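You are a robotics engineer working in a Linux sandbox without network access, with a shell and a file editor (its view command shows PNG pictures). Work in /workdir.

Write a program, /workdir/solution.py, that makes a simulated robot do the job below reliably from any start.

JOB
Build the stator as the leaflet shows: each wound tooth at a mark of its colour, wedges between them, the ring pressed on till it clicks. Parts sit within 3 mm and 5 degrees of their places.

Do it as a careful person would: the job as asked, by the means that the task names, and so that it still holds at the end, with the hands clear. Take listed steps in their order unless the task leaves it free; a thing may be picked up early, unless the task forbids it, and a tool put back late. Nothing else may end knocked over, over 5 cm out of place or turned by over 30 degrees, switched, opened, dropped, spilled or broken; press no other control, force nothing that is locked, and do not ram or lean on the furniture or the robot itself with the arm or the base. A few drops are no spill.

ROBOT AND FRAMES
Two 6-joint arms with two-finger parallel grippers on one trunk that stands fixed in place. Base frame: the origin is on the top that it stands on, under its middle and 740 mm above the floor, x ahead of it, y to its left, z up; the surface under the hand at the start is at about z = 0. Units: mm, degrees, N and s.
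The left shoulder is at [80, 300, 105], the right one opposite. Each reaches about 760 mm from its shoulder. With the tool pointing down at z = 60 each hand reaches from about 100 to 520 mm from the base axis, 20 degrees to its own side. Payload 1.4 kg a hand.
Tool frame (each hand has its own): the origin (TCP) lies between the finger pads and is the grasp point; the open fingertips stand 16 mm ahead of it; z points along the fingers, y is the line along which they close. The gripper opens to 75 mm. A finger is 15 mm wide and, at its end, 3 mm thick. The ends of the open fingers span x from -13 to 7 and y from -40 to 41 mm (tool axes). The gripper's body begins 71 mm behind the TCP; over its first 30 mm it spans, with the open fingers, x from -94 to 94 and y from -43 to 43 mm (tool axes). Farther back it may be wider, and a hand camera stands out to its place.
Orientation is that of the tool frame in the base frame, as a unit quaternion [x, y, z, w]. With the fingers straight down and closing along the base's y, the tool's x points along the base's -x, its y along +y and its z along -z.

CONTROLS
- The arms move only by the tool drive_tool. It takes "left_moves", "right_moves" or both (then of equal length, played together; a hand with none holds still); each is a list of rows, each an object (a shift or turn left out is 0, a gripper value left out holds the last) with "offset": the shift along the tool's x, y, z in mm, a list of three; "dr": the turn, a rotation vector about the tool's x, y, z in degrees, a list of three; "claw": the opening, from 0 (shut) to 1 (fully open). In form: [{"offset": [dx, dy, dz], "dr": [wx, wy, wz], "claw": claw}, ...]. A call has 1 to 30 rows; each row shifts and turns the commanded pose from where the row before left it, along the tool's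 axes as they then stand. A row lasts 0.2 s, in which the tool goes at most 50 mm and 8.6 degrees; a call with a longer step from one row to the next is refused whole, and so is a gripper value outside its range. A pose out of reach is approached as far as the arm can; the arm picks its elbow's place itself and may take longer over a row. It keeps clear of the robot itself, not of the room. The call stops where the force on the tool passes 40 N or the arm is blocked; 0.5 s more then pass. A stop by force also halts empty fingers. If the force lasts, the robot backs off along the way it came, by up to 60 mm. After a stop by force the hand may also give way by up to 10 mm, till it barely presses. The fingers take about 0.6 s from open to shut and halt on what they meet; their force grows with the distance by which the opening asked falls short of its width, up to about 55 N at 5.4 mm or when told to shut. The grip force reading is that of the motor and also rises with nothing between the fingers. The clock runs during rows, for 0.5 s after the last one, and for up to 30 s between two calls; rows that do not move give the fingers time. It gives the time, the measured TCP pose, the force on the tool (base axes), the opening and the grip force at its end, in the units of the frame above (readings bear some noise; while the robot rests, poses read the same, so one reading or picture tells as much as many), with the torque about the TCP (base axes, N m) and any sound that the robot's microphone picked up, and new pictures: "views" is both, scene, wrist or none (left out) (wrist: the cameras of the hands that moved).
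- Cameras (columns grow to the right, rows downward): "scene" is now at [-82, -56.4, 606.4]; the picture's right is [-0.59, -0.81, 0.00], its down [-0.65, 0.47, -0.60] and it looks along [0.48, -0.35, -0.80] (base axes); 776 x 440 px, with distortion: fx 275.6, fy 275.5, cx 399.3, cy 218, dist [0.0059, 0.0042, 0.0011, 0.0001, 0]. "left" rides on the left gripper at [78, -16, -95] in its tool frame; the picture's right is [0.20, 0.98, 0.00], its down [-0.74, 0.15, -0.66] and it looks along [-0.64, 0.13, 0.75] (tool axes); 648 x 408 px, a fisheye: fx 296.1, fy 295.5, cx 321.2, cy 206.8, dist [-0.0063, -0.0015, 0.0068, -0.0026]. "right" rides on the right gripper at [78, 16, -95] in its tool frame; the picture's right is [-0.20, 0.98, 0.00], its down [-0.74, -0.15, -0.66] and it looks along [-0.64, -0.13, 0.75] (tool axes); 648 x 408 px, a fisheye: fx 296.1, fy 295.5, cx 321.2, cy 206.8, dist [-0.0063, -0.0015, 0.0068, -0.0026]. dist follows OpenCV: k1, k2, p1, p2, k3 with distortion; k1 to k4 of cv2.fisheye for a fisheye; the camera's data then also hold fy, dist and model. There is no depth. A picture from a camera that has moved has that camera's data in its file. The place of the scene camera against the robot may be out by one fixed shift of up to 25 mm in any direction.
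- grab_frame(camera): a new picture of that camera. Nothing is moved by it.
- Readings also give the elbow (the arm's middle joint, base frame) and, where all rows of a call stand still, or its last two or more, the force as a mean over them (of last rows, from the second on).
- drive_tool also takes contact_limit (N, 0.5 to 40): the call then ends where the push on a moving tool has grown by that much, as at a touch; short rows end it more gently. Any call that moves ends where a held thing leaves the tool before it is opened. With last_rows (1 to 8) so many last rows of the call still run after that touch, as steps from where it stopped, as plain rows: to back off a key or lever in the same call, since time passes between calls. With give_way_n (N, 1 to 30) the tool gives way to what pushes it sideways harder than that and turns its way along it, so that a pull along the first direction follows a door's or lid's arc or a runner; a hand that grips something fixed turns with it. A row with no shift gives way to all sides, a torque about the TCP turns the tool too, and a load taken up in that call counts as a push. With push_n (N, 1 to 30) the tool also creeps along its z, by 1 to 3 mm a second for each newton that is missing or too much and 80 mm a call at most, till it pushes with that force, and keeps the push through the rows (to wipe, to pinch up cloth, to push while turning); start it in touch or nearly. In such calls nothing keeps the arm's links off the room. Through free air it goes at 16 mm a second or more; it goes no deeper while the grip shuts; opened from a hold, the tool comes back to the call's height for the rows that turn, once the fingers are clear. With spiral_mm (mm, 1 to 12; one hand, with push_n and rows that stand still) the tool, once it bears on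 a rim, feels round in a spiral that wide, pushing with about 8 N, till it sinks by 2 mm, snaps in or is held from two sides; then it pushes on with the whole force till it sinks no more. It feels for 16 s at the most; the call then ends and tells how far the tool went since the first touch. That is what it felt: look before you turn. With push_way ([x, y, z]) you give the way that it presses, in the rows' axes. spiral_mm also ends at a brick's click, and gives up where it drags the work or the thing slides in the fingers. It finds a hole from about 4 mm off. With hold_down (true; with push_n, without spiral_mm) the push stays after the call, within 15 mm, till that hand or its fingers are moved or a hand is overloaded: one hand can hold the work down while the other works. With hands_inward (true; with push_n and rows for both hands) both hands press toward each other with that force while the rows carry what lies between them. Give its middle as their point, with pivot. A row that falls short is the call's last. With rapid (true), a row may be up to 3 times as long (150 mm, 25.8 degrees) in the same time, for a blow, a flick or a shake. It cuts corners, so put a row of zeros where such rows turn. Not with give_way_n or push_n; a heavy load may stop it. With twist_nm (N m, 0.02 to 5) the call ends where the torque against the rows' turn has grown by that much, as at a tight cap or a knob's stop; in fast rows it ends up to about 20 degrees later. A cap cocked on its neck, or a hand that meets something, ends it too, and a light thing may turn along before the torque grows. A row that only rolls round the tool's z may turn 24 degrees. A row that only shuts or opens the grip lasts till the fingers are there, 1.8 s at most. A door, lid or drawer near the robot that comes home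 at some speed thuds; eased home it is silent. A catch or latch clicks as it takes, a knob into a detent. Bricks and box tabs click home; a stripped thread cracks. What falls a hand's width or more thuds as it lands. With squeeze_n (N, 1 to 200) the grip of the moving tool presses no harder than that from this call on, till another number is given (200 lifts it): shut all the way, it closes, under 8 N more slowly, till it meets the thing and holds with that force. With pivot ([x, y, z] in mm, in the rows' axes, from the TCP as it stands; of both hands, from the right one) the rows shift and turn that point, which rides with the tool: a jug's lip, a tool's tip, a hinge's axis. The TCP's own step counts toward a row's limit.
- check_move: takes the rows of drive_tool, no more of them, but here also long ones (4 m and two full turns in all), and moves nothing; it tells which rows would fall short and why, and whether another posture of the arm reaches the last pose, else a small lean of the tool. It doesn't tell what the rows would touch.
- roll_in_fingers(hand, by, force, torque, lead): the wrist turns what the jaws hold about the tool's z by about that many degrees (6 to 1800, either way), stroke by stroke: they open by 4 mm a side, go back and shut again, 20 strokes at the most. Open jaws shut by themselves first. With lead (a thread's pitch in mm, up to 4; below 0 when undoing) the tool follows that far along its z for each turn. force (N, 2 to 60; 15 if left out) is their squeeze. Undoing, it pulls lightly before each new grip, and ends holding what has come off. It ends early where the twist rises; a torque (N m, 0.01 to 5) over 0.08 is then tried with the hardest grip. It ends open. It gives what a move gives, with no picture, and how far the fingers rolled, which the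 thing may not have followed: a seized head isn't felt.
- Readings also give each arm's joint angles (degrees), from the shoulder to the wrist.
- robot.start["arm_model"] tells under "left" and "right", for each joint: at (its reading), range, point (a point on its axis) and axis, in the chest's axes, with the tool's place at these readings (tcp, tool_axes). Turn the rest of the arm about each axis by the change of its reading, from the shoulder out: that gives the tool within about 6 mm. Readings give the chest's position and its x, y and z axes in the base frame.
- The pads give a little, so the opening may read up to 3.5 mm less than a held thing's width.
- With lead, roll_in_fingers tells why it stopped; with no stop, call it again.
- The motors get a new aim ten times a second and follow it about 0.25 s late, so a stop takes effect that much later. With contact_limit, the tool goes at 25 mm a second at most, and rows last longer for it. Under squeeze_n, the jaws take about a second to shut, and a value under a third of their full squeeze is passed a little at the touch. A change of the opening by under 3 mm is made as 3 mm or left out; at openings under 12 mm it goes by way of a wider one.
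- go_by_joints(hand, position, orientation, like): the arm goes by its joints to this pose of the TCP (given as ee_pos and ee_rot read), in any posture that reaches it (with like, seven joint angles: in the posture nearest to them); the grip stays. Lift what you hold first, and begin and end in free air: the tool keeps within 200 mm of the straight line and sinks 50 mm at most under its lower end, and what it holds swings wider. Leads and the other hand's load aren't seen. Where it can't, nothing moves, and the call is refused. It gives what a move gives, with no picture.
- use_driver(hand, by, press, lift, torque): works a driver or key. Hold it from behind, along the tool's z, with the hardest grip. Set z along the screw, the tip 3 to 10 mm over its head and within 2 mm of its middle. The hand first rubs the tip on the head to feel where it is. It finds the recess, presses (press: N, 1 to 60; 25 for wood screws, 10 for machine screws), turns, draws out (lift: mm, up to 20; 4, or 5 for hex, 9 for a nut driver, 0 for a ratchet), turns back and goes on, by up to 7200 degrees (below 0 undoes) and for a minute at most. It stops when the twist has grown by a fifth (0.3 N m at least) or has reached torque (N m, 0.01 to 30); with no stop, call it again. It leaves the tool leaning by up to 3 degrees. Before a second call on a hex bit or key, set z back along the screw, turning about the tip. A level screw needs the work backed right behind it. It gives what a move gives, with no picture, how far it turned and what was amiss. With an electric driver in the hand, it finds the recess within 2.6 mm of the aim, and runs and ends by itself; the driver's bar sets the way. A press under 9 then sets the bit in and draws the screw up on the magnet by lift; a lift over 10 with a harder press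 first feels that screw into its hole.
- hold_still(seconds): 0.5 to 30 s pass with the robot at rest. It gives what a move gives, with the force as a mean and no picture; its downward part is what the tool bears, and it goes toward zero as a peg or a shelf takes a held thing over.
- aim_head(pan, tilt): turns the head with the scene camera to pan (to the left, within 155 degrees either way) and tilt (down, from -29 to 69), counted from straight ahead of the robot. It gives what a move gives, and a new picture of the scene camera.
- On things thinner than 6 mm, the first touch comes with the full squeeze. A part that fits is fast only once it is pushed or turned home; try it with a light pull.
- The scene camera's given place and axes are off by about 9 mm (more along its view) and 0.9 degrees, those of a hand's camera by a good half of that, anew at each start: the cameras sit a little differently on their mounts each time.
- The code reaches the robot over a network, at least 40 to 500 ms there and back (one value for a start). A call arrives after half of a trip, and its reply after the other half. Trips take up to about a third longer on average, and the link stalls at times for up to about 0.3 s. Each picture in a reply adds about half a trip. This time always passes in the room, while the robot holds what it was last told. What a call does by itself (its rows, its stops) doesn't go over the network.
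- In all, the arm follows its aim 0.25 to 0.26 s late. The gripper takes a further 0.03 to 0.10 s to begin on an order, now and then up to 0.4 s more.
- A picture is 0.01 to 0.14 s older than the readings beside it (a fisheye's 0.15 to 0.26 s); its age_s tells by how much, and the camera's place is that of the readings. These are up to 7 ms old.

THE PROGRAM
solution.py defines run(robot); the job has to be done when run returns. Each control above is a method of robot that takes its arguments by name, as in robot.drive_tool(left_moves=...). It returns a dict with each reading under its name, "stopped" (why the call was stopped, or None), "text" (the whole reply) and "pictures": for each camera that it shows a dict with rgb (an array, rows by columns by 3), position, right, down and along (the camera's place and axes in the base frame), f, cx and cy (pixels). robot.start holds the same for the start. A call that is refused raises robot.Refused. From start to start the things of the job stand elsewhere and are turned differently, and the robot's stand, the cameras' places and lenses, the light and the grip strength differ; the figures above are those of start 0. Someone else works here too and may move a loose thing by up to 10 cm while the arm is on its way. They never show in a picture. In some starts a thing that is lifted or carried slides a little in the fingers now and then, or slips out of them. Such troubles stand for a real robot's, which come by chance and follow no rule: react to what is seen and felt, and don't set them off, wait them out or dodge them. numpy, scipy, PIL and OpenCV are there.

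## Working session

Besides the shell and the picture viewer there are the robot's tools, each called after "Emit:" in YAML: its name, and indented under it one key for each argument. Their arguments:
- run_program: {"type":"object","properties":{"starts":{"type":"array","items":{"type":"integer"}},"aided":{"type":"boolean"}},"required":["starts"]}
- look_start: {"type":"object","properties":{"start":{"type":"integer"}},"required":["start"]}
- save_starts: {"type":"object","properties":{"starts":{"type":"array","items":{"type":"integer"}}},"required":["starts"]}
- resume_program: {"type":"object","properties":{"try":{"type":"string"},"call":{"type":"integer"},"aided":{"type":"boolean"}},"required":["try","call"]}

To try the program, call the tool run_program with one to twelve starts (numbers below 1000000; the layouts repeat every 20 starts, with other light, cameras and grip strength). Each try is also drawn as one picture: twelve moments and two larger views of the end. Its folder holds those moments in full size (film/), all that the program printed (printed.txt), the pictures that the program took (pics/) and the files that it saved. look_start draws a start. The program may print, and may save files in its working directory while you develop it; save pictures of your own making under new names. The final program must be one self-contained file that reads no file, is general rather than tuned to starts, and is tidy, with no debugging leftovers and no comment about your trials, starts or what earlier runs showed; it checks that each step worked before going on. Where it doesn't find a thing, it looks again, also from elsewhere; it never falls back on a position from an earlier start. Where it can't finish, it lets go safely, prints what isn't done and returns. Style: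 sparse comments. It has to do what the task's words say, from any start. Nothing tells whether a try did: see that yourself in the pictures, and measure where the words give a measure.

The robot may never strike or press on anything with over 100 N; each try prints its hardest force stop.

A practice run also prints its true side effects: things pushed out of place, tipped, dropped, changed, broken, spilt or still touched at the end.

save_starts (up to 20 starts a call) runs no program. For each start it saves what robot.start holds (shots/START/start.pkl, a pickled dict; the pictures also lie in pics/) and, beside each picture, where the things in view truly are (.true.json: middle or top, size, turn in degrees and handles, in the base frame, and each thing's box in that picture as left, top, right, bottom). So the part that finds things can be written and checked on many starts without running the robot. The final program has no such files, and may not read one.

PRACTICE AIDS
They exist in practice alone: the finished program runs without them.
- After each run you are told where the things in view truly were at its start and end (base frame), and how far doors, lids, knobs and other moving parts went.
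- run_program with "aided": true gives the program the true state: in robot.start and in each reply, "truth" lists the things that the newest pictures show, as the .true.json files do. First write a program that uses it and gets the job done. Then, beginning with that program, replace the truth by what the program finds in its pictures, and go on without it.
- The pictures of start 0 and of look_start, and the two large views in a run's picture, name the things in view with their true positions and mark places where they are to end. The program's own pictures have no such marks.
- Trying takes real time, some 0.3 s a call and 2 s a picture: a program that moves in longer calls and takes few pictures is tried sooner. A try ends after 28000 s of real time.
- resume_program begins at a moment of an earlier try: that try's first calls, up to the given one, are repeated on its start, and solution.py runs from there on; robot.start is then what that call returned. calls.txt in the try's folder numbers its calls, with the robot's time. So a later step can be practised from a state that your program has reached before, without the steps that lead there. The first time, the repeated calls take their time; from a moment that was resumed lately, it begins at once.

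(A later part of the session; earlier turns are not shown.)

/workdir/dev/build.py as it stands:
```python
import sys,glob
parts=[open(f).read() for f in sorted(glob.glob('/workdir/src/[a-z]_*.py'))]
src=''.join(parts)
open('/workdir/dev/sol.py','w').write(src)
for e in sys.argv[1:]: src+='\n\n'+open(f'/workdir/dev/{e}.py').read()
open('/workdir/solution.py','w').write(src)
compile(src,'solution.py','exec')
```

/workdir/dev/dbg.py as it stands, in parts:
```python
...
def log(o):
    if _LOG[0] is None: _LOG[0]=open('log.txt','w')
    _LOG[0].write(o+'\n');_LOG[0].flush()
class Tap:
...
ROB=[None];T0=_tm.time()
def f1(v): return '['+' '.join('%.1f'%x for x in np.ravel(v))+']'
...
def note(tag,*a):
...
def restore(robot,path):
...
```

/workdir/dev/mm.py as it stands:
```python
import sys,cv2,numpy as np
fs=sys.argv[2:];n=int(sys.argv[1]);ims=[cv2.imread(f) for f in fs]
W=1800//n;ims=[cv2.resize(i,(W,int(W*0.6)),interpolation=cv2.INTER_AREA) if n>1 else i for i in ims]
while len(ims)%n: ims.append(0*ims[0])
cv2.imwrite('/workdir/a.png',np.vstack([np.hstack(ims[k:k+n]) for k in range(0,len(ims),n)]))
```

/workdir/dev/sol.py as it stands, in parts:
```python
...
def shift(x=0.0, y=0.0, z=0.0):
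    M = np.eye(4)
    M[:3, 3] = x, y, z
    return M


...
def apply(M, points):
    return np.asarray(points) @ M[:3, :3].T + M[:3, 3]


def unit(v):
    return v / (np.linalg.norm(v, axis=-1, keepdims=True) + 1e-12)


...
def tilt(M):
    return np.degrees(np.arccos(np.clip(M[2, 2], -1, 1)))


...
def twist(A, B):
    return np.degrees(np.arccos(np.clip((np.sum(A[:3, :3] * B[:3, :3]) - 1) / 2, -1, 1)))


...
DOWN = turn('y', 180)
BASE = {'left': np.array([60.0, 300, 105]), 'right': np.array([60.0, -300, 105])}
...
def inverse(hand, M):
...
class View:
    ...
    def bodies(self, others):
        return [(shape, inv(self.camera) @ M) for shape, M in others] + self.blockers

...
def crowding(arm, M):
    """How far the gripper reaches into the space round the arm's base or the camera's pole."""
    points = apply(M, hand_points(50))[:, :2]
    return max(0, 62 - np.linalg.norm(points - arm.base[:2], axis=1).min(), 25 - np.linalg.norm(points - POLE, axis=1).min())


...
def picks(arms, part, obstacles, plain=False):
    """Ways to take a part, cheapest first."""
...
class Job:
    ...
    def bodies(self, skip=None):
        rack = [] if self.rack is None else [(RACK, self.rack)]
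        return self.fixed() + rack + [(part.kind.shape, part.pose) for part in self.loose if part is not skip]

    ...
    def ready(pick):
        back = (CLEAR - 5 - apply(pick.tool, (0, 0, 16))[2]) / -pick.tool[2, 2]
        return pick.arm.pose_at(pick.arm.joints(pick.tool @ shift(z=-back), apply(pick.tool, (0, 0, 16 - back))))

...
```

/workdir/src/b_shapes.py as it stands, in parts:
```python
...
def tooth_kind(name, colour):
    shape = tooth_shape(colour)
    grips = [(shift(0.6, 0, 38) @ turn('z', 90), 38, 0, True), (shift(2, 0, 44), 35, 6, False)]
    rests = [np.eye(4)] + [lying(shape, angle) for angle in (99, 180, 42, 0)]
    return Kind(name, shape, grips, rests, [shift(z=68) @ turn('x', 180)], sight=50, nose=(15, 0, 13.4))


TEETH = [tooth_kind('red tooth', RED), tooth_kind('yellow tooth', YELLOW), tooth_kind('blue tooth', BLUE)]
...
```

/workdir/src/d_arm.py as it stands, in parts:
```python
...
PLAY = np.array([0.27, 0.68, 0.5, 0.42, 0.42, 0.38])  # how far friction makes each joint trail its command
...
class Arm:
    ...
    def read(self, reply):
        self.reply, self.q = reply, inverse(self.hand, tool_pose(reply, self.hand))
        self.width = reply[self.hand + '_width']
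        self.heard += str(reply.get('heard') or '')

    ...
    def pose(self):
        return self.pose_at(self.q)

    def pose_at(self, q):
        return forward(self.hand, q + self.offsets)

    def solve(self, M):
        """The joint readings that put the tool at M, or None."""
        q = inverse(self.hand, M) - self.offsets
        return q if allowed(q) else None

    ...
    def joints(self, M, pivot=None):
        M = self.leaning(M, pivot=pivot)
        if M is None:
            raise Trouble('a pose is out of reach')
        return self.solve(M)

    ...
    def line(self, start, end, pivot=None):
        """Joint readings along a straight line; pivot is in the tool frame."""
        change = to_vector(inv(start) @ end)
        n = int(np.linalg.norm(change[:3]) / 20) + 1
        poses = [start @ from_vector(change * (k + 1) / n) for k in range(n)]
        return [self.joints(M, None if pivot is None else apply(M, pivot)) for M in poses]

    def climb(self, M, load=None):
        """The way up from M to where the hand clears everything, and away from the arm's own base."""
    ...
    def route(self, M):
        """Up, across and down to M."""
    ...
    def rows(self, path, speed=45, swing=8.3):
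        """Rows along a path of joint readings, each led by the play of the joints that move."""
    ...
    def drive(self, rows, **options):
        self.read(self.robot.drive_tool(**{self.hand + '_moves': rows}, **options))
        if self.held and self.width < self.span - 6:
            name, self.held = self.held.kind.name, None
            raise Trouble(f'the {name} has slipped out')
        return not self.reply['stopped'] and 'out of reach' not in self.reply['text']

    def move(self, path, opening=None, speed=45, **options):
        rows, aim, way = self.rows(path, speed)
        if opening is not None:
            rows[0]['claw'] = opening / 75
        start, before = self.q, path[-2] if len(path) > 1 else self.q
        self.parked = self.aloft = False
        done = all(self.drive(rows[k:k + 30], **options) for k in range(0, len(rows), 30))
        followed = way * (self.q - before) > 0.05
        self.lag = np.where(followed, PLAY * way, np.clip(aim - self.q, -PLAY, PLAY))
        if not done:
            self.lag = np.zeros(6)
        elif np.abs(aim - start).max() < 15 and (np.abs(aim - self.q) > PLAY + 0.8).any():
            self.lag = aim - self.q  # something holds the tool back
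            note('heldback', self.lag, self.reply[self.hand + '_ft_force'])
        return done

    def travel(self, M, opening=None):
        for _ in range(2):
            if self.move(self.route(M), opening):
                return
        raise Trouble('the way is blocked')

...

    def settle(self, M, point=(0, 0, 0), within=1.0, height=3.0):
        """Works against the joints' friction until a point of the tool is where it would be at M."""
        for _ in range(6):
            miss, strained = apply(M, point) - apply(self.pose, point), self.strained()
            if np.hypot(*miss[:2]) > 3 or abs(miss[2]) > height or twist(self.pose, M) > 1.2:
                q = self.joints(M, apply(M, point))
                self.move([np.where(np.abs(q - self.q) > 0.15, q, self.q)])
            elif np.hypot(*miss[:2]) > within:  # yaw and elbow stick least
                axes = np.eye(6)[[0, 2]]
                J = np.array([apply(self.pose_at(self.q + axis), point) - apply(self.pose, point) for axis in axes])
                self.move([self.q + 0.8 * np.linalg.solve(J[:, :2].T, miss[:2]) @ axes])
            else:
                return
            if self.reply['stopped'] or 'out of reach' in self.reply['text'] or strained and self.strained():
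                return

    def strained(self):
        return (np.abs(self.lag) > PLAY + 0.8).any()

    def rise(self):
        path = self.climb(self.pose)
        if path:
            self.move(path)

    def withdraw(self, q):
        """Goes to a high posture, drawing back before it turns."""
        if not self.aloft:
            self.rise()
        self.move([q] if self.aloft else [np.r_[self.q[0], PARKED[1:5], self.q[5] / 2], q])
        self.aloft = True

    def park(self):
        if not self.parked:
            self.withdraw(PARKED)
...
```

Emit:
run_program:
  starts: [45,54,40]
  aided: true

```text
start 45: the program ran to its end; ended at 70 s after 39 calls; force stops 0; side effects: stator leaflet is still touched; picture: runs/033_start45/film.png
truly, at the start (base frame, mm): red wound tooth middle [410.0, -19.0, 34.0], turned 72.0 degrees; yellow wound tooth middle [91.0, 18.0, 34.0], turned 36.0 degrees; blue wound tooth middle [360.0, 28.0, 34.0], turned 14.0 degrees; red wound tooth middle [125.0, -112.0, 34.0], turned 68.0 degrees; yellow wound tooth middle [179.0, 55.0, 34.0], turned 34.0 degrees; blue wound tooth middle [177.0, 134.0, 34.0], turned 46.0 degrees; red wound tooth middle [231.0, -108.0, 34.0], turned 64.0 degrees; yellow wound tooth middle [250.0, 31.0, 34.0], turned -136.0 degrees; blue wound tooth middle [303.0, -177.0, 34.0], turned 56.0 degrees; cream spacer wedge middle [364.0, -463.0, 45.0], turned -11.0 degrees; cream spacer wedge middle [415.0, -473.0, 45.0], turned -11.0 degrees; cream spacer wedge middle [466.0, -483.0, 45.0], turned -11.0 degrees; cream spacer wedge middle [372.0, -424.0, 45.0], turned -11.0 degrees; cream spacer wedge middle [423.0, -434.0, 45.0], turned -11.0 degrees; cream spacer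 wedge middle [474.0, -444.0, 45.0], turned -11.0 degrees; cream spacer wedge middle [380.0, -384.0, 45.0], turned -11.0 degrees
truly, at the end (base frame, mm): red wound tooth middle [410.0, -19.0, 34.0], turned 72.0 degrees; yellow wound tooth middle [91.0, 18.0, 34.0], turned 36.0 degrees; blue wound tooth middle [360.0, 28.0, 34.0], turned 14.0 degrees; red wound tooth middle [125.0, -112.0, 34.0], turned 68.0 degrees; yellow wound tooth middle [179.0, 55.0, 34.0], turned 34.0 degrees; blue wound tooth middle [177.0, 134.0, 34.0], turned 46.0 degrees; red wound tooth middle [231.0, -108.0, 34.0], turned 64.0 degrees; yellow wound tooth middle [250.0, 31.0, 34.0], turned -136.0 degrees; blue wound tooth middle [303.0, -177.0, 34.0], turned 56.0 degrees; cream spacer wedge middle [364.0, -463.0, 45.0], turned -11.0 degrees; cream spacer wedge middle [415.0, -473.0, 45.0], turned -11.0 degrees; cream spacer wedge middle [466.0, -483.0, 45.0], turned -11.0 degrees; cream spacer wedge middle [372.0, -424.0, 45.0], turned -11.0 degrees; cream spacer wedge middle [423.0, -434.0, 45.0], turned -11.0 degrees; cream spacer wedge middle [474.0, -444.0, 45.0], turned -11.0 degrees; cream spacer wedge middle [380.0, -384.0, 45.0], turned -11.0 degrees

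start 54: the program ran to its end; ended at 82 s after 39 calls; force stops 0; side effects: none; picture: runs/033_start54/film.png
truly, at the start (base frame, mm): red wound tooth middle [397.0, 10.0, 34.0], turned 67.0 degrees; yellow wound tooth middle [53.0, -94.0, 34.0], turned 49.0 degrees; blue wound tooth middle [297.0, 82.0, 34.0], turned 38.0 degrees; red wound tooth middle [222.0, -188.0, 34.0], turned 93.0 degrees; yellow wound tooth middle [186.0, -30.0, 34.0], turned 26.0 degrees; blue wound tooth middle [192.0, 95.0, 34.0], turned 69.0 degrees; red wound tooth middle [312.0, -116.0, 34.0], turned -169.0 degrees; yellow wound tooth middle [243.0, 37.0, 34.0], turned 1.0 degrees; blue wound tooth middle [259.0, -57.0, 34.0], turned 64.0 degrees; cream spacer wedge middle [354.0, -360.0, 45.0], turned -18.0 degrees; cream spacer wedge middle [404.0, -375.0, 45.0], turned -18.0 degrees; cream spacer wedge middle [453.0, -391.0, 45.0], turned -18.0 degrees; cream spacer wedge middle [366.0, -322.0, 45.0], turned -18.0 degrees; cream spacer wedge middle [416.0, -337.0, 45.0], turned -18.0 degrees; cream spacer wedge middle [465.0, -353.0, 45.0], turned -18.0 degrees; cream spacer wedge middle [378.0, -284.0, 45.0], turned -18.0 degrees
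truly, at the end (base frame, mm): red wound tooth middle [397.0, 10.0, 34.0], turned 67.0 degrees; yellow wound tooth middle [53.0, -94.0, 34.0], turned 49.0 degrees; blue wound tooth middle [297.0, 82.0, 34.0], turned 38.0 degrees; red wound tooth middle [222.0, -188.0, 34.0], turned 93.0 degrees; yellow wound tooth middle [186.0, -30.0, 34.0], turned 26.0 degrees; blue wound tooth middle [192.0, 95.0, 34.0], turned 69.0 degrees; red wound tooth middle [312.0, -116.0, 34.0], turned -169.0 degrees; yellow wound tooth middle [243.0, 37.0, 34.0], turned 1.0 degrees; blue wound tooth middle [259.0, -57.0, 34.0], turned 64.0 degrees; cream spacer wedge middle [354.0, -360.0, 45.0], turned -18.0 degrees; cream spacer wedge middle [404.0, -375.0, 45.0], turned -18.0 degrees; cream spacer wedge middle [453.0, -391.0, 45.0], turned -18.0 degrees; cream spacer wedge middle [366.0, -322.0, 45.0], turned -18.0 degrees; cream spacer wedge middle [416.0, -337.0, 45.0], turned -18.0 degrees; cream spacer wedge middle [465.0, -353.0, 45.0], turned -18.0 degrees; cream spacer wedge middle [378.0, -284.0, 45.0], turned -18.0 degrees

start 40: the program ran to its end; ended at 73 s after 39 calls; force stops 0; side effects: none; picture: runs/033_start40/film.png
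truly, at the start (base frame, mm): red wound tooth middle [407.0, -120.0, 34.0], turned 8.0 degrees; yellow wound tooth middle [345.0, 137.0, 34.0], turned 0.0 degrees; blue wound tooth middle [396.0, -17.0, 34.0], turned 3.0 degrees; red wound tooth middle [147.0, -78.0, 34.0], turned -19.0 degrees; yellow wound tooth middle [262.0, 113.0, 34.0], turned 30.0 degrees; blue wound tooth middle [353.0, 74.0, 34.0], turned 29.0 degrees; red wound tooth middle [174.0, -144.0, 34.0], turned -12.0 degrees; yellow wound tooth middle [217.0, 1.0, 34.0], turned 4.0 degrees; blue wound tooth middle [219.0, -54.0, 34.0], turned -2.0 degrees; cream spacer wedge middle [153.0, -437.0, 45.0], turned -123.0 degrees; cream spacer wedge middle [125.0, -481.0, 45.0], turned -123.0 degrees; cream spacer wedge middle [215.0, -415.0, 45.0], turned -123.0 degrees; cream spacer wedge middle [187.0, -458.0, 45.0], turned -123.0 degrees; cream spacer wedge middle [159.0, -502.0, 45.0], turned -123.0 degrees; cream spacer wedge middle [249.0, -436.0, 45.0], turned -123.0 degrees; cream spacer wedge middle [221.0, -480.0, 45.0], turned -123.0 degrees
truly, at the end (base frame, mm): red wound tooth middle [407.0, -120.0, 34.0], turned 8.0 degrees; yellow wound tooth middle [345.0, 137.0, 34.0], turned 0.0 degrees; blue wound tooth middle [396.0, -17.0, 34.0], turned 3.0 degrees; red wound tooth middle [147.0, -78.0, 34.0], turned -19.0 degrees; yellow wound tooth middle [262.0, 113.0, 34.0], turned 30.0 degrees; blue wound tooth middle [353.0, 74.0, 34.0], turned 29.0 degrees; red wound tooth middle [174.0, -144.0, 34.0], turned -12.0 degrees; yellow wound tooth middle [217.0, 1.0, 34.0], turned 4.0 degrees; blue wound tooth middle [219.0, -54.0, 34.0], turned -2.0 degrees; cream spacer wedge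 middle [153.0, -437.0, 45.0], turned -123.0 degrees; cream spacer wedge middle [125.0, -481.0, 45.0], turned -123.0 degrees; cream spacer wedge middle [187.0, -458.0, 45.0], turned -123.0 degrees; cream spacer wedge middle [159.0, -502.0, 45.0], turned -123.0 degrees; cream spacer wedge middle [221.0, -480.0, 45.0], turned -123.0 degrees; cream spacer wedge middle [193.0, -524.0, 45.0], turned -123.0 degrees; black locking ring middle [567.0, -458.0, 8.0], turned -74.0 degrees
```

```bash
cd /workdir; cat runs/033_start45/log.txt; head -5 runs/033_start54/log.txt;  head -5 runs/033_start40/log.txt
```

```text
r 199 z 438 play [ 0.47 -0.01  0.76  0.27  0.03  0.2 ] [-0.48  0.49 -0.09  0.95  0.58  0.52]  sag [-0.1  0.1  0.2 -0.1  0.5  0.1] [ 0.6 -0.   0.1 -0.2 -0.4 -0.2]
r 203 z 134 play [1.03 2.03 2.84 5.   2.32 1.08] [0.08 0.45 0.48 0.55 0.52 0.59]  sag [0.7 3.3 3.9 8.6 1.1 0.8] [ 0.3 -0.1 -0.1 -0.  -0.2 -0.4]
r 282 z 142 play [0.6  2.55 2.77 4.3  1.22 0.75] [0.2  0.71 0.47 0.48 0.44 0.49]  sag [0.3 2.9 2.1 5.  0.9 0.4] [-0.1  0.2 -0.2 -0.1 -0.1  0.1]
r 356 z 157 play [1.31 2.81 2.35 2.45 1.35 1.26] [0.25 0.71 0.51 0.47 0.39 0.42]  sag [0.9 2.2 1.6 1.9 0.8 0.7] [ 0.   0.  -0.1  0.  -0.1  0. ]
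r 454 z 206 play [1.57 2.52 1.41 0.99 2.23 0.27] [0.25 0.75 0.12 0.33 0.33 0.39]  sag [ 1.   1.2  1.7 -0.7  1.7  0.2] [-0.2 -0.3  0.6 -0.4  0.2  0.2]
creep down [-0.02 -0.97  0.48 -0.58  0.09 -0.03]
[-0.34 -1.01  0.22 -0.52 -0.18 -0.35]
[-0.26 -0.64 -0.32 -0.37 -0.45 -0.48]
[-0.39 -0.68 -0.53 -0.58 -0.15 -0.44]
[-0.35 -0.73 -0.4  -0.56 -0.42 -0.45]
[-0.28 -0.7  -0.33 -0.55 -0.36 -0.5 ]
[-0.41 -0.98 -0.16 -0.68 -0.38 -0.37]
[-0.24 -0.67 -0.47 -0.34 -0.43 -0.31]
[-0.37 -0.64 -0.69 -0.27 -0.12 -0.35]
[-0.22 -0.6  -0.77 -0.23 -0.42 -0.49]
[-0.19 -0.93 -0.14 -0.64 -0.34 -0.46]
[-0.14 -0.68 -0.35 -0.55 -0.48 -0.3 ]
r 199 z 438 play [ 1.01  0.37  0.02  0.77 -0.82  0.16] [ 0.35  0.22  0.33  0.56 -0.6   0.2 ]  sag [-1.2  0.   0.3 -0.1  1.4  0.5] [ 0.8  0.1 -0.2 -0.  -0.7 -0.2]
r 203 z 134 play [0.43 0.5  0.59 0.44 0.29 0.25] [0.27 0.43 0.61 0.45 0.31 0.4 ]  sag [ 0.   0.   0.  -0.2 -0.  -0. ] [ 0.2  0.1 -0.2  0.1 -0.2 -0.2]
r 282 z 142 play [0.33 0.5  0.67 0.36 0.39 0.21] [0.19 0.69 0.43 0.47 0.45 0.39]  sag [ 0.2  0.1  0.1 -0.2 -0.  -0.2] [ 0.1 -0.1  0.  -0.2 -0.1 -0.1]
r 356 z 157 play [0.24 0.71 0.82 0.26 0.45 0.42] [0.2  0.76 0.54 0.52 0.39 0.39]  sag [ 0.   0.4 -0.2  0.   0.  -0. ] [-0.1  0.1 -0.1 -0.1 -0.1  0. ]
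r 454 z 206 play [1.65 2.25 1.55 0.58 1.66 0.72] [0.28 0.9  0.41 0.56 0.39 0.35]  sag [ 0.8  1.4  0.6 -0.1  1.1  0.3] [ 0.1  0.1 -0.5  0.3 -0.1 -0.1]
r 199 z 438 play [ 0.22  0.3   0.25  0.65 -0.62  0.31] [-0.41  0.48  0.13  0.82  0.68  0.32]  sag [ 0.  -0.4  0.9 -0.5 -0.   0. ] [ 1.2  0.1  0.  -0.1 -1.  -0.3]
r 203 z 134 play [0.26 0.39 0.52 0.47 0.41 0.38] [0.21 0.32 0.74 0.29 0.38 0.47]  sag [ 0.1 -0.1  0.3 -0.4 -0.1 -0.1] [ 0.2  0.2 -0.4  0.1 -0.2 -0.2]
r 282 z 142 play [0.25 0.66 0.58 0.27 0.32 0.29] [0.2  0.55 0.55 0.41 0.33 0.3 ]  sag [-0.1 -0.2  0.3 -0.4 -0.1  0.1] [ 0.2  0.3 -0.3 -0.1 -0.2 -0.2]
r 356 z 157 play [0.37 0.71 0.49 0.3  0.31 0.31] [0.17 0.75 0.34 0.41 0.38 0.39]  sag [-0.1 -0.4  0.5 -0.4  0.   0.1] [ 0.1 -0.2  0.3 -0.3 -0.1 -0.1]
r 454 z 206 play [0.17 0.82 0.16 0.42 0.45 0.39] [0.3  0.56 0.65 0.12 0.24 0.4 ]  sag [-0.1 -0.7  1.2 -0.8  0.1  0.1] [ 0.1  0.3 -0.7  0.3 -0.  -0. ]
```

```bash
cd /workdir; export OMP_NUM_THREADS=1
python - <<'E'
p='src/d_arm.py';s=open(p).read()
old=s[s.index("        start, before = self.q, path[-2]"):s.index("    def travel(self")]
new='''        before = path[-2] if len(path) > 1 else self.q
        self.parked = self.aloft = False
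        done = all(self.drive(rows[k:k + 30], **options) for k in range(0, len(rows), 30))
        followed = way * (self.q - before) > 0.05
        self.lag = np.where(followed, PLAY * way, np.clip(aim - self.q, -PLAY, PLAY)) * done
        return done

'''
s=s.replace(old,new)
old=s[s.index("    def settle(self"):s.index("    def withdraw(self")]
new='''    def settle(self, M, point=(0, 0, 0), within=1.0, height=3.0):
        """Works against the joints' friction until a point of the tool is where it would be at M.

        Returns whether the tool hangs free."""
        for _ in range(6):
            miss = apply(M, point) - apply(self.pose, point)
            if self.bears():
                break
            if np.hypot(*miss[:2]) > 3 or abs(miss[2]) > height or twist(self.pose, M) > 1.2:
                q = self.joints(M, apply(M, point))
                done = self.move([np.where(np.abs(q - self.q) > 0.15, q, self.q)])
            elif np.hypot(*miss[:2]) > within:  # yaw and elbow stick least
                axes = np.eye(6)[[0, 2]]
                J = np.array([apply(self.pose_at(self.q + axis), point) - apply(self.pose, point) for axis in axes])
                done = self.move([self.q + 0.8 * np.linalg.solve(J[:, :2].T, miss[:2]) @ axes])
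            else:
                break
            if not done:
                break
        note('settled', _, apply(self.pose, point) - apply(M, point), self.reply[self.hand + '_ft_force'])
        return not self.bears()

    def bears(self):
        """Whether the tool presses down by more than the joints' friction accounts for."""
        return self.reply[self.hand + '_ft_force'][2] > 6 + 1000 / np.linalg.norm(self.pose[:2, 3] - self.base[:2])

    def rise(self):
        for _ in range(3):
            path = self.climb(self.pose)
            if path:
                self.move(path)

'''
s=s.replace(old,new)
open(p,'w').write(s)
p='src/b_shapes.py';s=open(p).read()
s=s.replace("shift(0.6, 0, 38)","shift(0.6, 0, 41)")
open(p,'w').write(s)
E
cat > dev/x_near.py <<'E'
def run(robot):
    ROB[0]=Tap(robot);job=restore(ROB[0],open('/workdir/dev/RES').read().strip())
    part=min([p for p in job.loose if p.kind in TEETH],key=lambda p:np.linalg.norm(p.middle-BASE['left']))
    log(f1(part.middle)+f1(job.frame.state));P=picks(job.arms,part,job.bodies(part));log('%d picks'%len(P))
    def ok(arm,path): return 'fall short' not in robot.check_move(**{arm.hand+'_moves':arm.rows(path,250,60)[0][:30]})['text']
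    for pick in P[:110]:
        arm=pick.arm;tw=unit(BASE['left'][:2]-pick.tool[:2,3])
        try: ready=job.ready(pick);R=arm.route(ready);Ln=arm.line(ready,pick.tool);C=arm.climb(pick.tool,apply(pick.hold,part.kind.shape.corners))
        except Trouble: continue
        if not ok(arm,R+Ln): continue
        m=0
        while m<30 and ok(arm,R+Ln+[inverse(arm.hand,shift(*tw*m)@pick.tool)]): m+=5
        log('%s w%d cost %.0f q %s tilt %.0f close-tilt %.0f climb %s margin<%d crowd %.0f'%(arm.hand,pick.width,pick.cost,arm.solve(pick.tool).round(),tilt(pick.tool@DOWN),np.degrees(np.arcsin(pick.tool[2,1])),ok(arm,R+Ln+C),m,crowding(arm,pick.tool)))
E
ls runs/032_start51/state*; grep -a survey runs/032_start51/log.txt | sed -n 2p | cut -c1-300
```

```text
runs/032_start51/state_1041.pkl
runs/032_start51/state_1151.pkl
runs/032_start51/state_1261.pkl
runs/032_start51/state_1371.pkl
runs/032_start51/state_166.pkl
runs/032_start51/state_23.pkl
runs/032_start51/state_276.pkl
runs/032_start51/state_386.pkl
runs/032_start51/state_43.pkl
runs/032_start51/state_496.pkl
runs/032_start51/state_606.pkl
runs/032_start51/state_61.pkl
runs/032_start51/state_716.pkl
runs/032_start51/state_826.pkl
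runs/032_start51/state_935.pkl
#166 s10 140s survey rin[469.0 -192.4] yel[409.3 249.1] red[167.5 283.7] yel[227.9 393.2] yel[283.5 326.7] blu[419.3 313.0] blu[401.8 428.3] blu[403.5 155.9] rack [209.2 -92.4] state [0.8 -0.5 1.0 0.4 -0.2 1.8 0.8 -0.2 0.7 -0.5 -1.5 -1.0 355.4 41.3 60.2]
```

```bash
cd /workdir; export OMP_NUM_THREADS=1; echo /workdir/runs/032_start51/state_166.pkl > dev/RES; python dev/build.py dbg x_near
```

```text
(no output)
```

Emit:
resume_program:
  try: "032_start51"
  call: 166
  aided: true

```text
start 51: the program ran to its end; ended at 207 s after 321 calls; force stops 0; side effects: none; picture: runs/034_start51/film.png
truly, at the start (base frame, mm): red wound tooth middle [323.0, 163.0, 34.0], turned -33.0 degrees; yellow wound tooth middle [225.0, 395.0, 34.0], turned 19.0 degrees; blue wound tooth middle [419.0, 315.0, 34.0], turned 4.0 degrees; red wound tooth middle [164.0, 283.0, 34.0], turned 5.0 degrees; yellow wound tooth middle [281.0, 328.0, 34.0], turned -13.0 degrees; blue wound tooth middle [402.0, 433.0, 34.0], turned -11.0 degrees; red wound tooth middle [222.0, 205.0, 34.0], turned 26.0 degrees; yellow wound tooth middle [409.0, 250.0, 34.0], turned -140.0 degrees; blue wound tooth middle [403.0, 156.0, 34.0], turned 13.0 degrees; cream spacer wedge middle [146.0, -76.0, 45.0], turned -54.0 degrees; cream spacer wedge middle [176.0, -118.0, 45.0], turned -54.0 degrees; cream spacer wedge middle [207.0, -160.0, 45.0], turned -54.0 degrees; cream spacer wedge middle [178.0, -53.0, 45.0], turned -54.0 degrees; cream spacer wedge middle [208.0, -95.0, 45.0], turned -54.0 degrees; cream spacer wedge middle [239.0, -137.0, 45.0], turned -54.0 degrees; cream spacer wedge middle [210.0, -29.0, 45.0], turned -54.0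 degrees
truly, at the end (base frame, mm): red wound tooth middle [296.0, 41.0, 42.0], turned -177.0 degrees; yellow wound tooth middle [225.0, 395.0, 34.0], turned 19.0 degrees; blue wound tooth middle [419.0, 315.0, 34.0], turned 4.0 degrees; red wound tooth middle [164.0, 283.0, 34.0], turned 5.0 degrees; yellow wound tooth middle [281.0, 328.0, 34.0], turned -13.0 degrees; blue wound tooth middle [402.0, 433.0, 34.0], turned -11.0 degrees; red wound tooth middle [385.0, -11.0, 42.0], turned -61.0 degrees; yellow wound tooth middle [409.0, 250.0, 34.0], turned -140.0 degrees; blue wound tooth middle [403.0, 156.0, 34.0], turned 13.0 degrees; cream spacer wedge middle [146.0, -76.0, 45.0], turned -54.0 degrees; cream spacer wedge middle [176.0, -118.0, 45.0], turned -54.0 degrees; cream spacer wedge middle [207.0, -160.0, 45.0], turned -54.0 degrees; cream spacer wedge middle [178.0, -53.0, 45.0], turned -54.0 degrees; cream spacer wedge middle [208.0, -95.0, 45.0], turned -54.0 degrees; cream spacer wedge middle [239.0, -137.0, 45.0], turned -54.0 degrees; cream spacer wedge middle [210.0, -29.0, 45.0], turned -54.0 degrees
```

```bash
cd /workdir; cat $(ls -d runs/* | tail -1)/log.txt | cut -c1-200; grep -a check runs/032_start51/log.txt | sed -n 20,130p | cut -d' ' -f9- | cut -c1-100 | sed 's/short by.*//' | sort | uniq -c | sort -rn | head -8
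```

```text
[167.5 283.7 34.1][0.8 -0.5 1.0 0.4 -0.2 1.8 0.8 -0.2 0.7 -0.5 -1.5 -1.0 355.4 41.3 60.2]
121 picks
left w38 cost 1 q [-28. -33. 144.  68.   0. -59.] tilt 0 close-tilt 0 climb True margin<0 crowd 1
left w38 cost 2 q [-38. -25. 142.  68.   8. -49.] tilt 10 close-tilt 0 climb True margin<0 crowd 0
left w38 cost 3 q [ 11. -32. 144.  72.   1.  81.] tilt 5 close-tilt 5 climb True margin<0 crowd 0
left w38 cost 3 q [-25. -28. 142.  69.  -2. -63.] tilt 5 close-tilt -5 climb True margin<0 crowd 0
left w38 cost 4 q [-46. -15. 140.  69.  13. -40.] tilt 20 close-tilt 0 climb True margin<5 crowd 0
left w38 cost 5 q [ 25. -28. 144.  71.  -7.  67.] tilt 11 close-tilt 5 climb True margin<0 crowd 0
left w38 cost 5 q [ -3. -32. 143.  74.  10.  97.] tilt 11 close-tilt 5 climb True margin<0 crowd 0
left w38 cost 5 q [-34. -20. 140.  69.   5. -52.] tilt 11 close-tilt -5 climb True margin<5 crowd 0
left w38 cost 5 q [-12. -32. 143.  70. -11. -76.] tilt 11 close-tilt -5 climb True margin<0 crowd 0
left w38 cost 6 q [-51.  -4. 138.  71.  17. -33.] tilt 30 close-tilt 0 climb True margin<10 crowd 0
left w38 cost 7 q [ 35. -21. 144.  71. -14.  54.] tilt 20 close-tilt 5 climb True margin<0 crowd 0
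left w38 cost 7 q [-42. -11. 138.  70.  10. -43.] tilt 21 close-tilt -5 climb True margin<10 crowd 0
left w38 cost 7 q [  2. -33. 143.  73. -20. -91.] tilt 20 close-tilt -5 climb True margin<0 crowd 0
left w38 cost 7 q [ 11. -26. 141.  73.   1.  82.] tilt 10 close-tilt 10 climb True margin<5 crowd 0
left w38 cost 7 q [-22. -22. 139.  71.  -4. -66.] tilt 10 close-tilt -10 climb True margin<5 crowd 0
left w38 cost 8 q [-54.   9. 135.  73.  21. -26.] tilt 42 close-tilt 0 climb True margin<25 crowd 0
left w38 cost 9 q [ 22. -23. 142.  72.  -6.  69.] tilt 14 close-tilt 10 climb True margin<10 crowd 0
left w38 cost 9 q [ -2. -26. 140.  76.   9.  97.] tilt 14 close-tilt 10 climb True margin<10 crowd 0
left w38 cost 9 q [-31. -16. 138.  71.   3. -55.] tilt 14 close-tilt -10 climb True margin<10 crowd 0
left w38 cost 9 q [-11. -26. 140.  72. -12. -78.] tilt 14 close-tilt -10 climb True margin<5 crowd 0
left w38 cost 11 q [-38.  -8. 136.  72.   8. -46.] tilt 22 close-tilt -9 climb True margin<15 crowd 0
left w38 cost 11 q [  2. -26. 141.  74. -20. -93.] tilt 22 close-tilt -9 climb True margin<5 crowd 0
left w38 cost 11 q [ 32. -16. 142.  72. -12.  57.] tilt 22 close-tilt 9 climb True margin<10 crowd 0
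left w38 cost 12 q [ 43. -12. 144.  71. -19.  44.] tilt 30 close-tilt 4 climb True margin<5 crowd 0
left w38 cost 14 q [ 54.  -2. 145.  70. -26.  31.] tilt 42 close-tilt -0 climb True margin<0 crowd 3
left w38 cost 14 q [ 10. -20. 139.  75.   2.  83.] tilt 15 close-tilt 15 climb True margin<15 crowd 0
left w38 cost 14 q [-20. -17. 137.  73.  -6. -68.] tilt 15 close-tilt -15 climb True margin<15 crowd 0
left w38 cost 15 q [-50. -18. 143.  68.  16. -36.] tilt 21 close-tilt 5 climb True margin<0 crowd 9
left w38 cost 16 q [ 21. -17. 140.  73.  -5.  70.] tilt 18 close-tilt 15 climb True margin<15 crowd 0
left w38 cost 16 q [ -1. -20. 138.  77.   8.  97.] tilt 18 close-tilt 15 climb True margin<15 crowd 0
left w38 cost 16 q [-28. -11. 136.  73.   0. -58.] tilt 18 close-tilt -15 climb True margin<15 crowd 0
left w38 cost 16 q [ -9. -20. 138.  74. -13. -81.] tilt 18 close-tilt -15 climb True margin<10 crowd 0
left w35 cost 16 q [ -6.   8. 126.  76.   0.   7.] tilt 30 close-tilt 4 climb True margin<30 crowd 0
left w38 cost 17 q [-58.   7. 137.  72.  23. -23.] tilt 42 close-tilt 4 climb True margin<15 crowd 6
left w38 cost 18 q [-55.  -7. 140.  70.  20. -30.] tilt 30 close-tilt 4 climb True margin<5 crowd 9
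left w38 cost 18 q [-35.  -4. 134.  73.   6. -49.] tilt 25 close-tilt -14 climb True margin<25 crowd 0
left w38 cost 18 q [  2. -20. 138.  76. -20. -95.] tilt 25 close-tilt -14 climb True margin<10 crowd 0
left w38 cost 18 q [ 30. -11. 140.  73. -11.  58.] tilt 25 close-tilt 14 climb True margin<15 crowd 0
left w35 cost 19 q [-10.   9. 125.  76.   3.  10.] tilt 31 close-tilt 9 climb True margin<30 crowd 0
left w38 cost 25 q [ 40.  -8. 142.  72. -17.  46.] tilt 31 close-tilt 9 climb True margin<10 crowd 0
left w38 cost 26 q [ 50.   1. 143.  71. -24.  33.] tilt 42 close-tilt 4 climb True margin<5 crowd 0
left w35 cost 26 q [  2.   7. 127.  75.  -6.   1.] tilt 30 close-tilt -4 climb True margin<30 crowd 0
left w35 cost 26 q [-13.  10. 125.  77.   6.  14.] tilt 33 close-tilt 13 climb True margin<30 crowd 0
left w35 cost 29 q [ -3.  -3. 131.  72.  -2.   5.] tilt 20 close-tilt 0 climb True margin<25 crowd 19
left w38 cost 29 q [-62.   5. 139.  71.  25. -21.] tilt 43 close-tilt 8 climb True margin<10 crowd 13
left w35 cost 29 q [ -7.  -3. 130.  72.   1.   9.] tilt 20 close-tilt 5 climb True margin<30 crowd 17
left w38 cost 31 q [-59.  -9. 142.  69.  22. -27.] tilt 32 close-tilt 9 climb True margin<0 crowd 18
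left w35 cost 32 q [  1.  -4. 131.  71.  -6.   1.] tilt 20 close-tilt -5 climb True margin<15 crowd 19
left w35 cost 34 q [-11.  -1. 130.  73.   5.  13.] tilt 22 close-tilt 9 climb True margin<30 crowd 17
left w35 cost 37 q [  6.  -4. 132.  71.  -9.  -3.] tilt 22 close-tilt -9 climb True margin<10 crowd 19
left w35 cost 40 q [-15.   0. 129.  73.   8.  17.] tilt 25 close-tilt 14 climb True margin<30 crowd 16
left w35 cost 42 q [  6.   7. 127.  75.  -9.  -3.] tilt 31 close-tilt -9 climb True margin<20 crowd 1
left w35 cost 43 q [ 10.  -3. 132.  71. -13.  -7.] tilt 25 close-tilt -14 climb True margin<0 crowd 19
      7 short: row 23, 24 (row 23: joint 4 at its end (1 is at the shoulder); 
      5 short: row 18, 19, 20, 21, 22, 23, 24 (row 18: the arm would meet the robot's body; 
      4 short: row 9, 16, 17, 18, 19, 20, 21, 22, 23, 24 (row 9: the arm would meet the robot's body; short 
      4 short: row 19, 20, 21, 22, 23, 24 (row 19: the arm would meet the robot's body; 
      3 short: row 7, 8, 9, 15, 16, 17, 18, 19, 20, 21, 22, 23 (row 7: the arm would meet the robot's body; 
      3 short: row 7, 8, 9, 10, 16, 17, 18, 19, 20, 21, 22, 23, 24 (row 7: the arm would meet the robot's bo
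      3 short: row 6, 7, 8, 9, 10, 11, 16, 17, 18, 19, 20, 21, 22, 23, 24 (row 6: the arm would meet the rob
      3 short: row 3, 23, 24 (row 3: joint 4 at its end (1 is at the shoulder); 
```

```bash
cd /workdir; grep -av "check \|heldback" runs/032_start54/log.txt | awk -F'[# ]+' '($2>=429 && $2<=498)' | cut -c1-190; grep -an "force\|54 N" runs/032_start54/log.txt | head -5 | cut -c1-250; grep -a " confirm" runs/032_start54/log.txt | tail -10 | cut -c1-130; cd runs/032_start54; python ../../dev/mm.py 2 s076* s077* s081* s084*
```

```text
#429 s73 639s down depth 20.6 of 50.0 nose [-0.0 1.0] rot [0.4 -0.1 -0.0] F [3.9 1.8 1.2]
#430 s73 642s down depth 47.6 of 50.0 nose [0.9 0.8] rot [0.6 -0.2 0.1] F [3.5 2.1 0.7]
#433 s74 645s confirm 0.79 85 85 19 13 27 20 15 14 at [0.3 -0.1 0.4 0.1 0.4 0.1]
#433 s74 645s plan ring [730.1 -255.6] right w16 cost 11.9 roll -20 tilt 41 -> seat 0
#435 s75 649s inspect 0.54 [732.6 -260.0 2.1] yaw -1 tilt 0 moved 5
#435 s75 649s plan ring [732.6 -259.9] right w16 cost 13.5 roll -107 tilt 42 -> seat 0
#437 s76 653s inspect 0.66 [728.2 -257.4 -1.5] yaw 1 tilt 1 moved 5
#437 s76 654s plan ring [728.2 -257.2] right w16 cost 12.5 roll -105 tilt 41 -> seat 0
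#446 s76 664s grip w 14.6 off [8.6 1.7 -3.7]
   #448 stopped in row 11 (right hand): the held thing left the tool; the commanded pose is now the measured one
#449 s77 673s trouble the ring has slipped out @[395.8 -152.7 96.5]
   #451 right hand out of reach, approached as far as the arm can: row 12 (row 12: joint 4 at its end (1 is at the shoulder); short by 27.0 mm and 4.0 degrees) | heard: thud
#452 s78 680s survey  rack False state [0.0 0.0 0.0 0.0 0.0 0.0 -1.1 -0.6 0.5 -1.1 0.3 -5.3 440.2 -147.6 104.4]
#454 s79 685s search rin[223.1 151.6] rack False
#455 s79 686s plan ring [223.1 151.6] right w16 cost 0.0 roll 34 tilt 3 -> seat 0
#457 s80 690s inspect 0.56 [219.3 154.6 5.3] yaw -1 tilt 2 moved 5
#458 s80 692s plan ring [219.3 154.3] right w16 cost 0.0 roll 33 tilt 2 -> seat 0
#461 s80 694s grip w 15.5 off [1.1 3.6 -1.1]
#464 s81 701s held 0.49 dhold [1.8 1.1 0.9 -1.2 -0.4 0.4]
#464 s82 702s sight 0.49 dhold [1.8 1.1 0.9 -1.2 -0.4 0.4] H 0.92 dH [3.4 1.2 -0.1]
#471 s83 712s held 0.47 dhold [-0.2 0.1 -0.0 0.2 -0.1 -0.7]
#471 s84 712s sight 0.47 dhold [-0.2 0.1 -0.0 0.2 -0.1 -0.7] H 0.93 dH [3.1 0.8 0.1]
#473 s85 717s held 0.46 dhold [-0.1 0.2 0.2 0.1 -0.1 -0.3]
#473 s86 718s sight 0.46 dhold [-0.1 0.2 0.2 0.1 -0.1 -0.3] H 0.97 dH [1.3 0.5 -1.3]
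#475 s86 724s down depth -19.0 of 2.3 nose [-0.7 2.1] rot [-1.7 0.0 -0.2] F [-1.6 3.9 15.5]
   #476 the right tool went since the first touch: [-0.2, -0.9, -0.9]
#476 s86 753s down depth -12.9 of 2.3 nose [-2.6 4.0] rot [2.7 1.0 -0.5] F [-2.5 0.2 7.1]
#478 s87 758s held 0.48 dhold [-0.3 -0.1 -0.5 0.1 0.6 -0.2]
#478 s88 758s sight 0.48 dhold [-0.3 -0.1 -0.5 0.1 0.6 -0.2] H 0.95 dH [2.4 0.2 -0.1]
#480 s89 766s held 0.47 dhold [-0.2 0.1 0.2 0.2 -0.1 0.8]
#480 s90 766s sight 0.47 dhold [-0.2 0.1 0.2 0.2 -0.1 0.8] H 0.96 dH [2.8 0.6 -0.6]
#482 s91 773s held 0.48 dhold [0.1 0.1 0.1 -0.0 -0.1 -0.8]
#482 s92 774s sight 0.48 dhold [0.1 0.1 0.1 -0.0 -0.1 -0.8] H 0.95 dH [2.6 0.2 -1.6]
#484 s92 782s down depth -18.2 of 2.3 nose [-0.3 -4.0] rot [-2.3 -0.0 -0.2] F [-5.2 1.8 22.1]
   #485 the right tool went since the first touch: [1.1, 0.4, 0.1]
#485 s92 819s down depth -15.4 of 2.3 nose [-0.2 -3.9] rot [0.7 0.6 0.2] F [-2.0 2.1 11.0]
#487 s93 824s held 0.43 dhold [-0.8 0.1 1.0 0.1 4.8 -0.2]
#487 s94 825s sight 0.43 dhold [-0.8 0.1 1.0 0.1 4.8 -0.2] H 0.97 dH [2.4 0.6 -0.7]
#489 s95 832s held 0.45 dhold [-0.0 -0.0 -0.0 0.0 0.0 -2.2]
#489 s96 832s sight 0.45 dhold [-0.0 -0.0 -0.0 0.0 0.0 -2.2] H 0.98 dH [2.8 0.6 -0.8]
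#491 s97 840s held 0.45 dhold [-0.1 0.0 0.1 -0.0 1.0 -0.7]
#491 s98 841s sight 0.45 dhold [-0.1 0.0 0.1 -0.0 1.0 -0.7] H 0.98 dH [3.1 0.2 -1.3]
#494 s98 851s down depth -14.0 of 1.5 nose [2.1 -4.9] rot [-1.4 -0.7 -0.2] F [-5.8 2.1 25.4]
   #495 the right tool went since the first touch: [0.8, -0.5, 1.3]
#495 s98 890s down depth -13.2 of 1.5 nose [0.9 -4.0] rot [2.0 -2.1 0.0] F [-1.5 2.3 9.7]
#497 s99 895s trouble the ring does not go in @[363.4 -162.3 97.3]
354:   #626 stops so far: 1, the hardest at 54 N | stopped in row 13 (right hand): the force on the tool passed its limit at 54 N (the readings are from after the stop); the commanded pose is now the measured one
355:   #627 stops so far: 1, the hardest at 54 N
356:   #628 stops so far: 1, the hardest at 54 N
357:   #629 stops so far: 1, the hardest at 54 N
358:   #630 stops so far: 1, the hardest at 54 N
#240 s38 363s confirm 0.93 91 90 38 39 31 28 26 19 at [-0.5 -0.2 -0.4 -0.4 0.2 -1.1] TRUE z 42.0 dyaw -0 tilt 0
#262 s42 395s confirm 0.82 87 86 25 21 20 21 20 18 at [1.0 -0.2 0.5 0.4 1.1 1.4] TRUE z 47.0 dyaw 1 tilt 0
#284 s46 428s confirm 0.89 98 40 31 22 23 22 21 19 at [-0.4 0.0 0.4 0.0 -0.5 -0.7] TRUE z 47.0 dyaw -1 tilt 0
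#306 s50 458s confirm 0.94 100 100 34 37 26 20 23 23 at [-0.1 0.2 -0.3 -0.3 -0.0 -0.4] TRUE z 47.0 dyaw -0 tilt 0
#325 s54 490s confirm 0.91 99 21 18 16 16 14 13 21 at [0.7 -0.2 -0.1 0.1 0.4 -0.8] TRUE z 47.0 dyaw 1 tilt 0
#343 s58 515s confirm 0.81 36 4 4 0 0 0 0 0 at [-1.7 0.2 0.1 -0.2 -1.6 -2.0] TRUE z 47.0 dyaw -1 tilt 0
#364 s62 544s confirm 0.85 100 96 23 21 19 19 18 18 at [-1.0 0.4 0.6 -0.4 -1.1 0.3]
#395 s66 583s confirm 0.78 95 92 60 17 20 20 19 30 at [-0.0 -0.1 0.2 0.0 -0.1 -0.7] TRUE z 47.0 dyaw -0 tilt 0
#414 s70 616s confirm 0.92 100 23 38 38 38 19 19 18 at [-0.3 0.2 0.4 -0.4 -0.4 -0.4] TRUE z 47.0 dyaw 1 tilt 0
#433 s74 645s confirm 0.79 85 85 19 13 27 20 15 14 at [0.3 -0.1 0.4 0.1 0.4 0.1]
```

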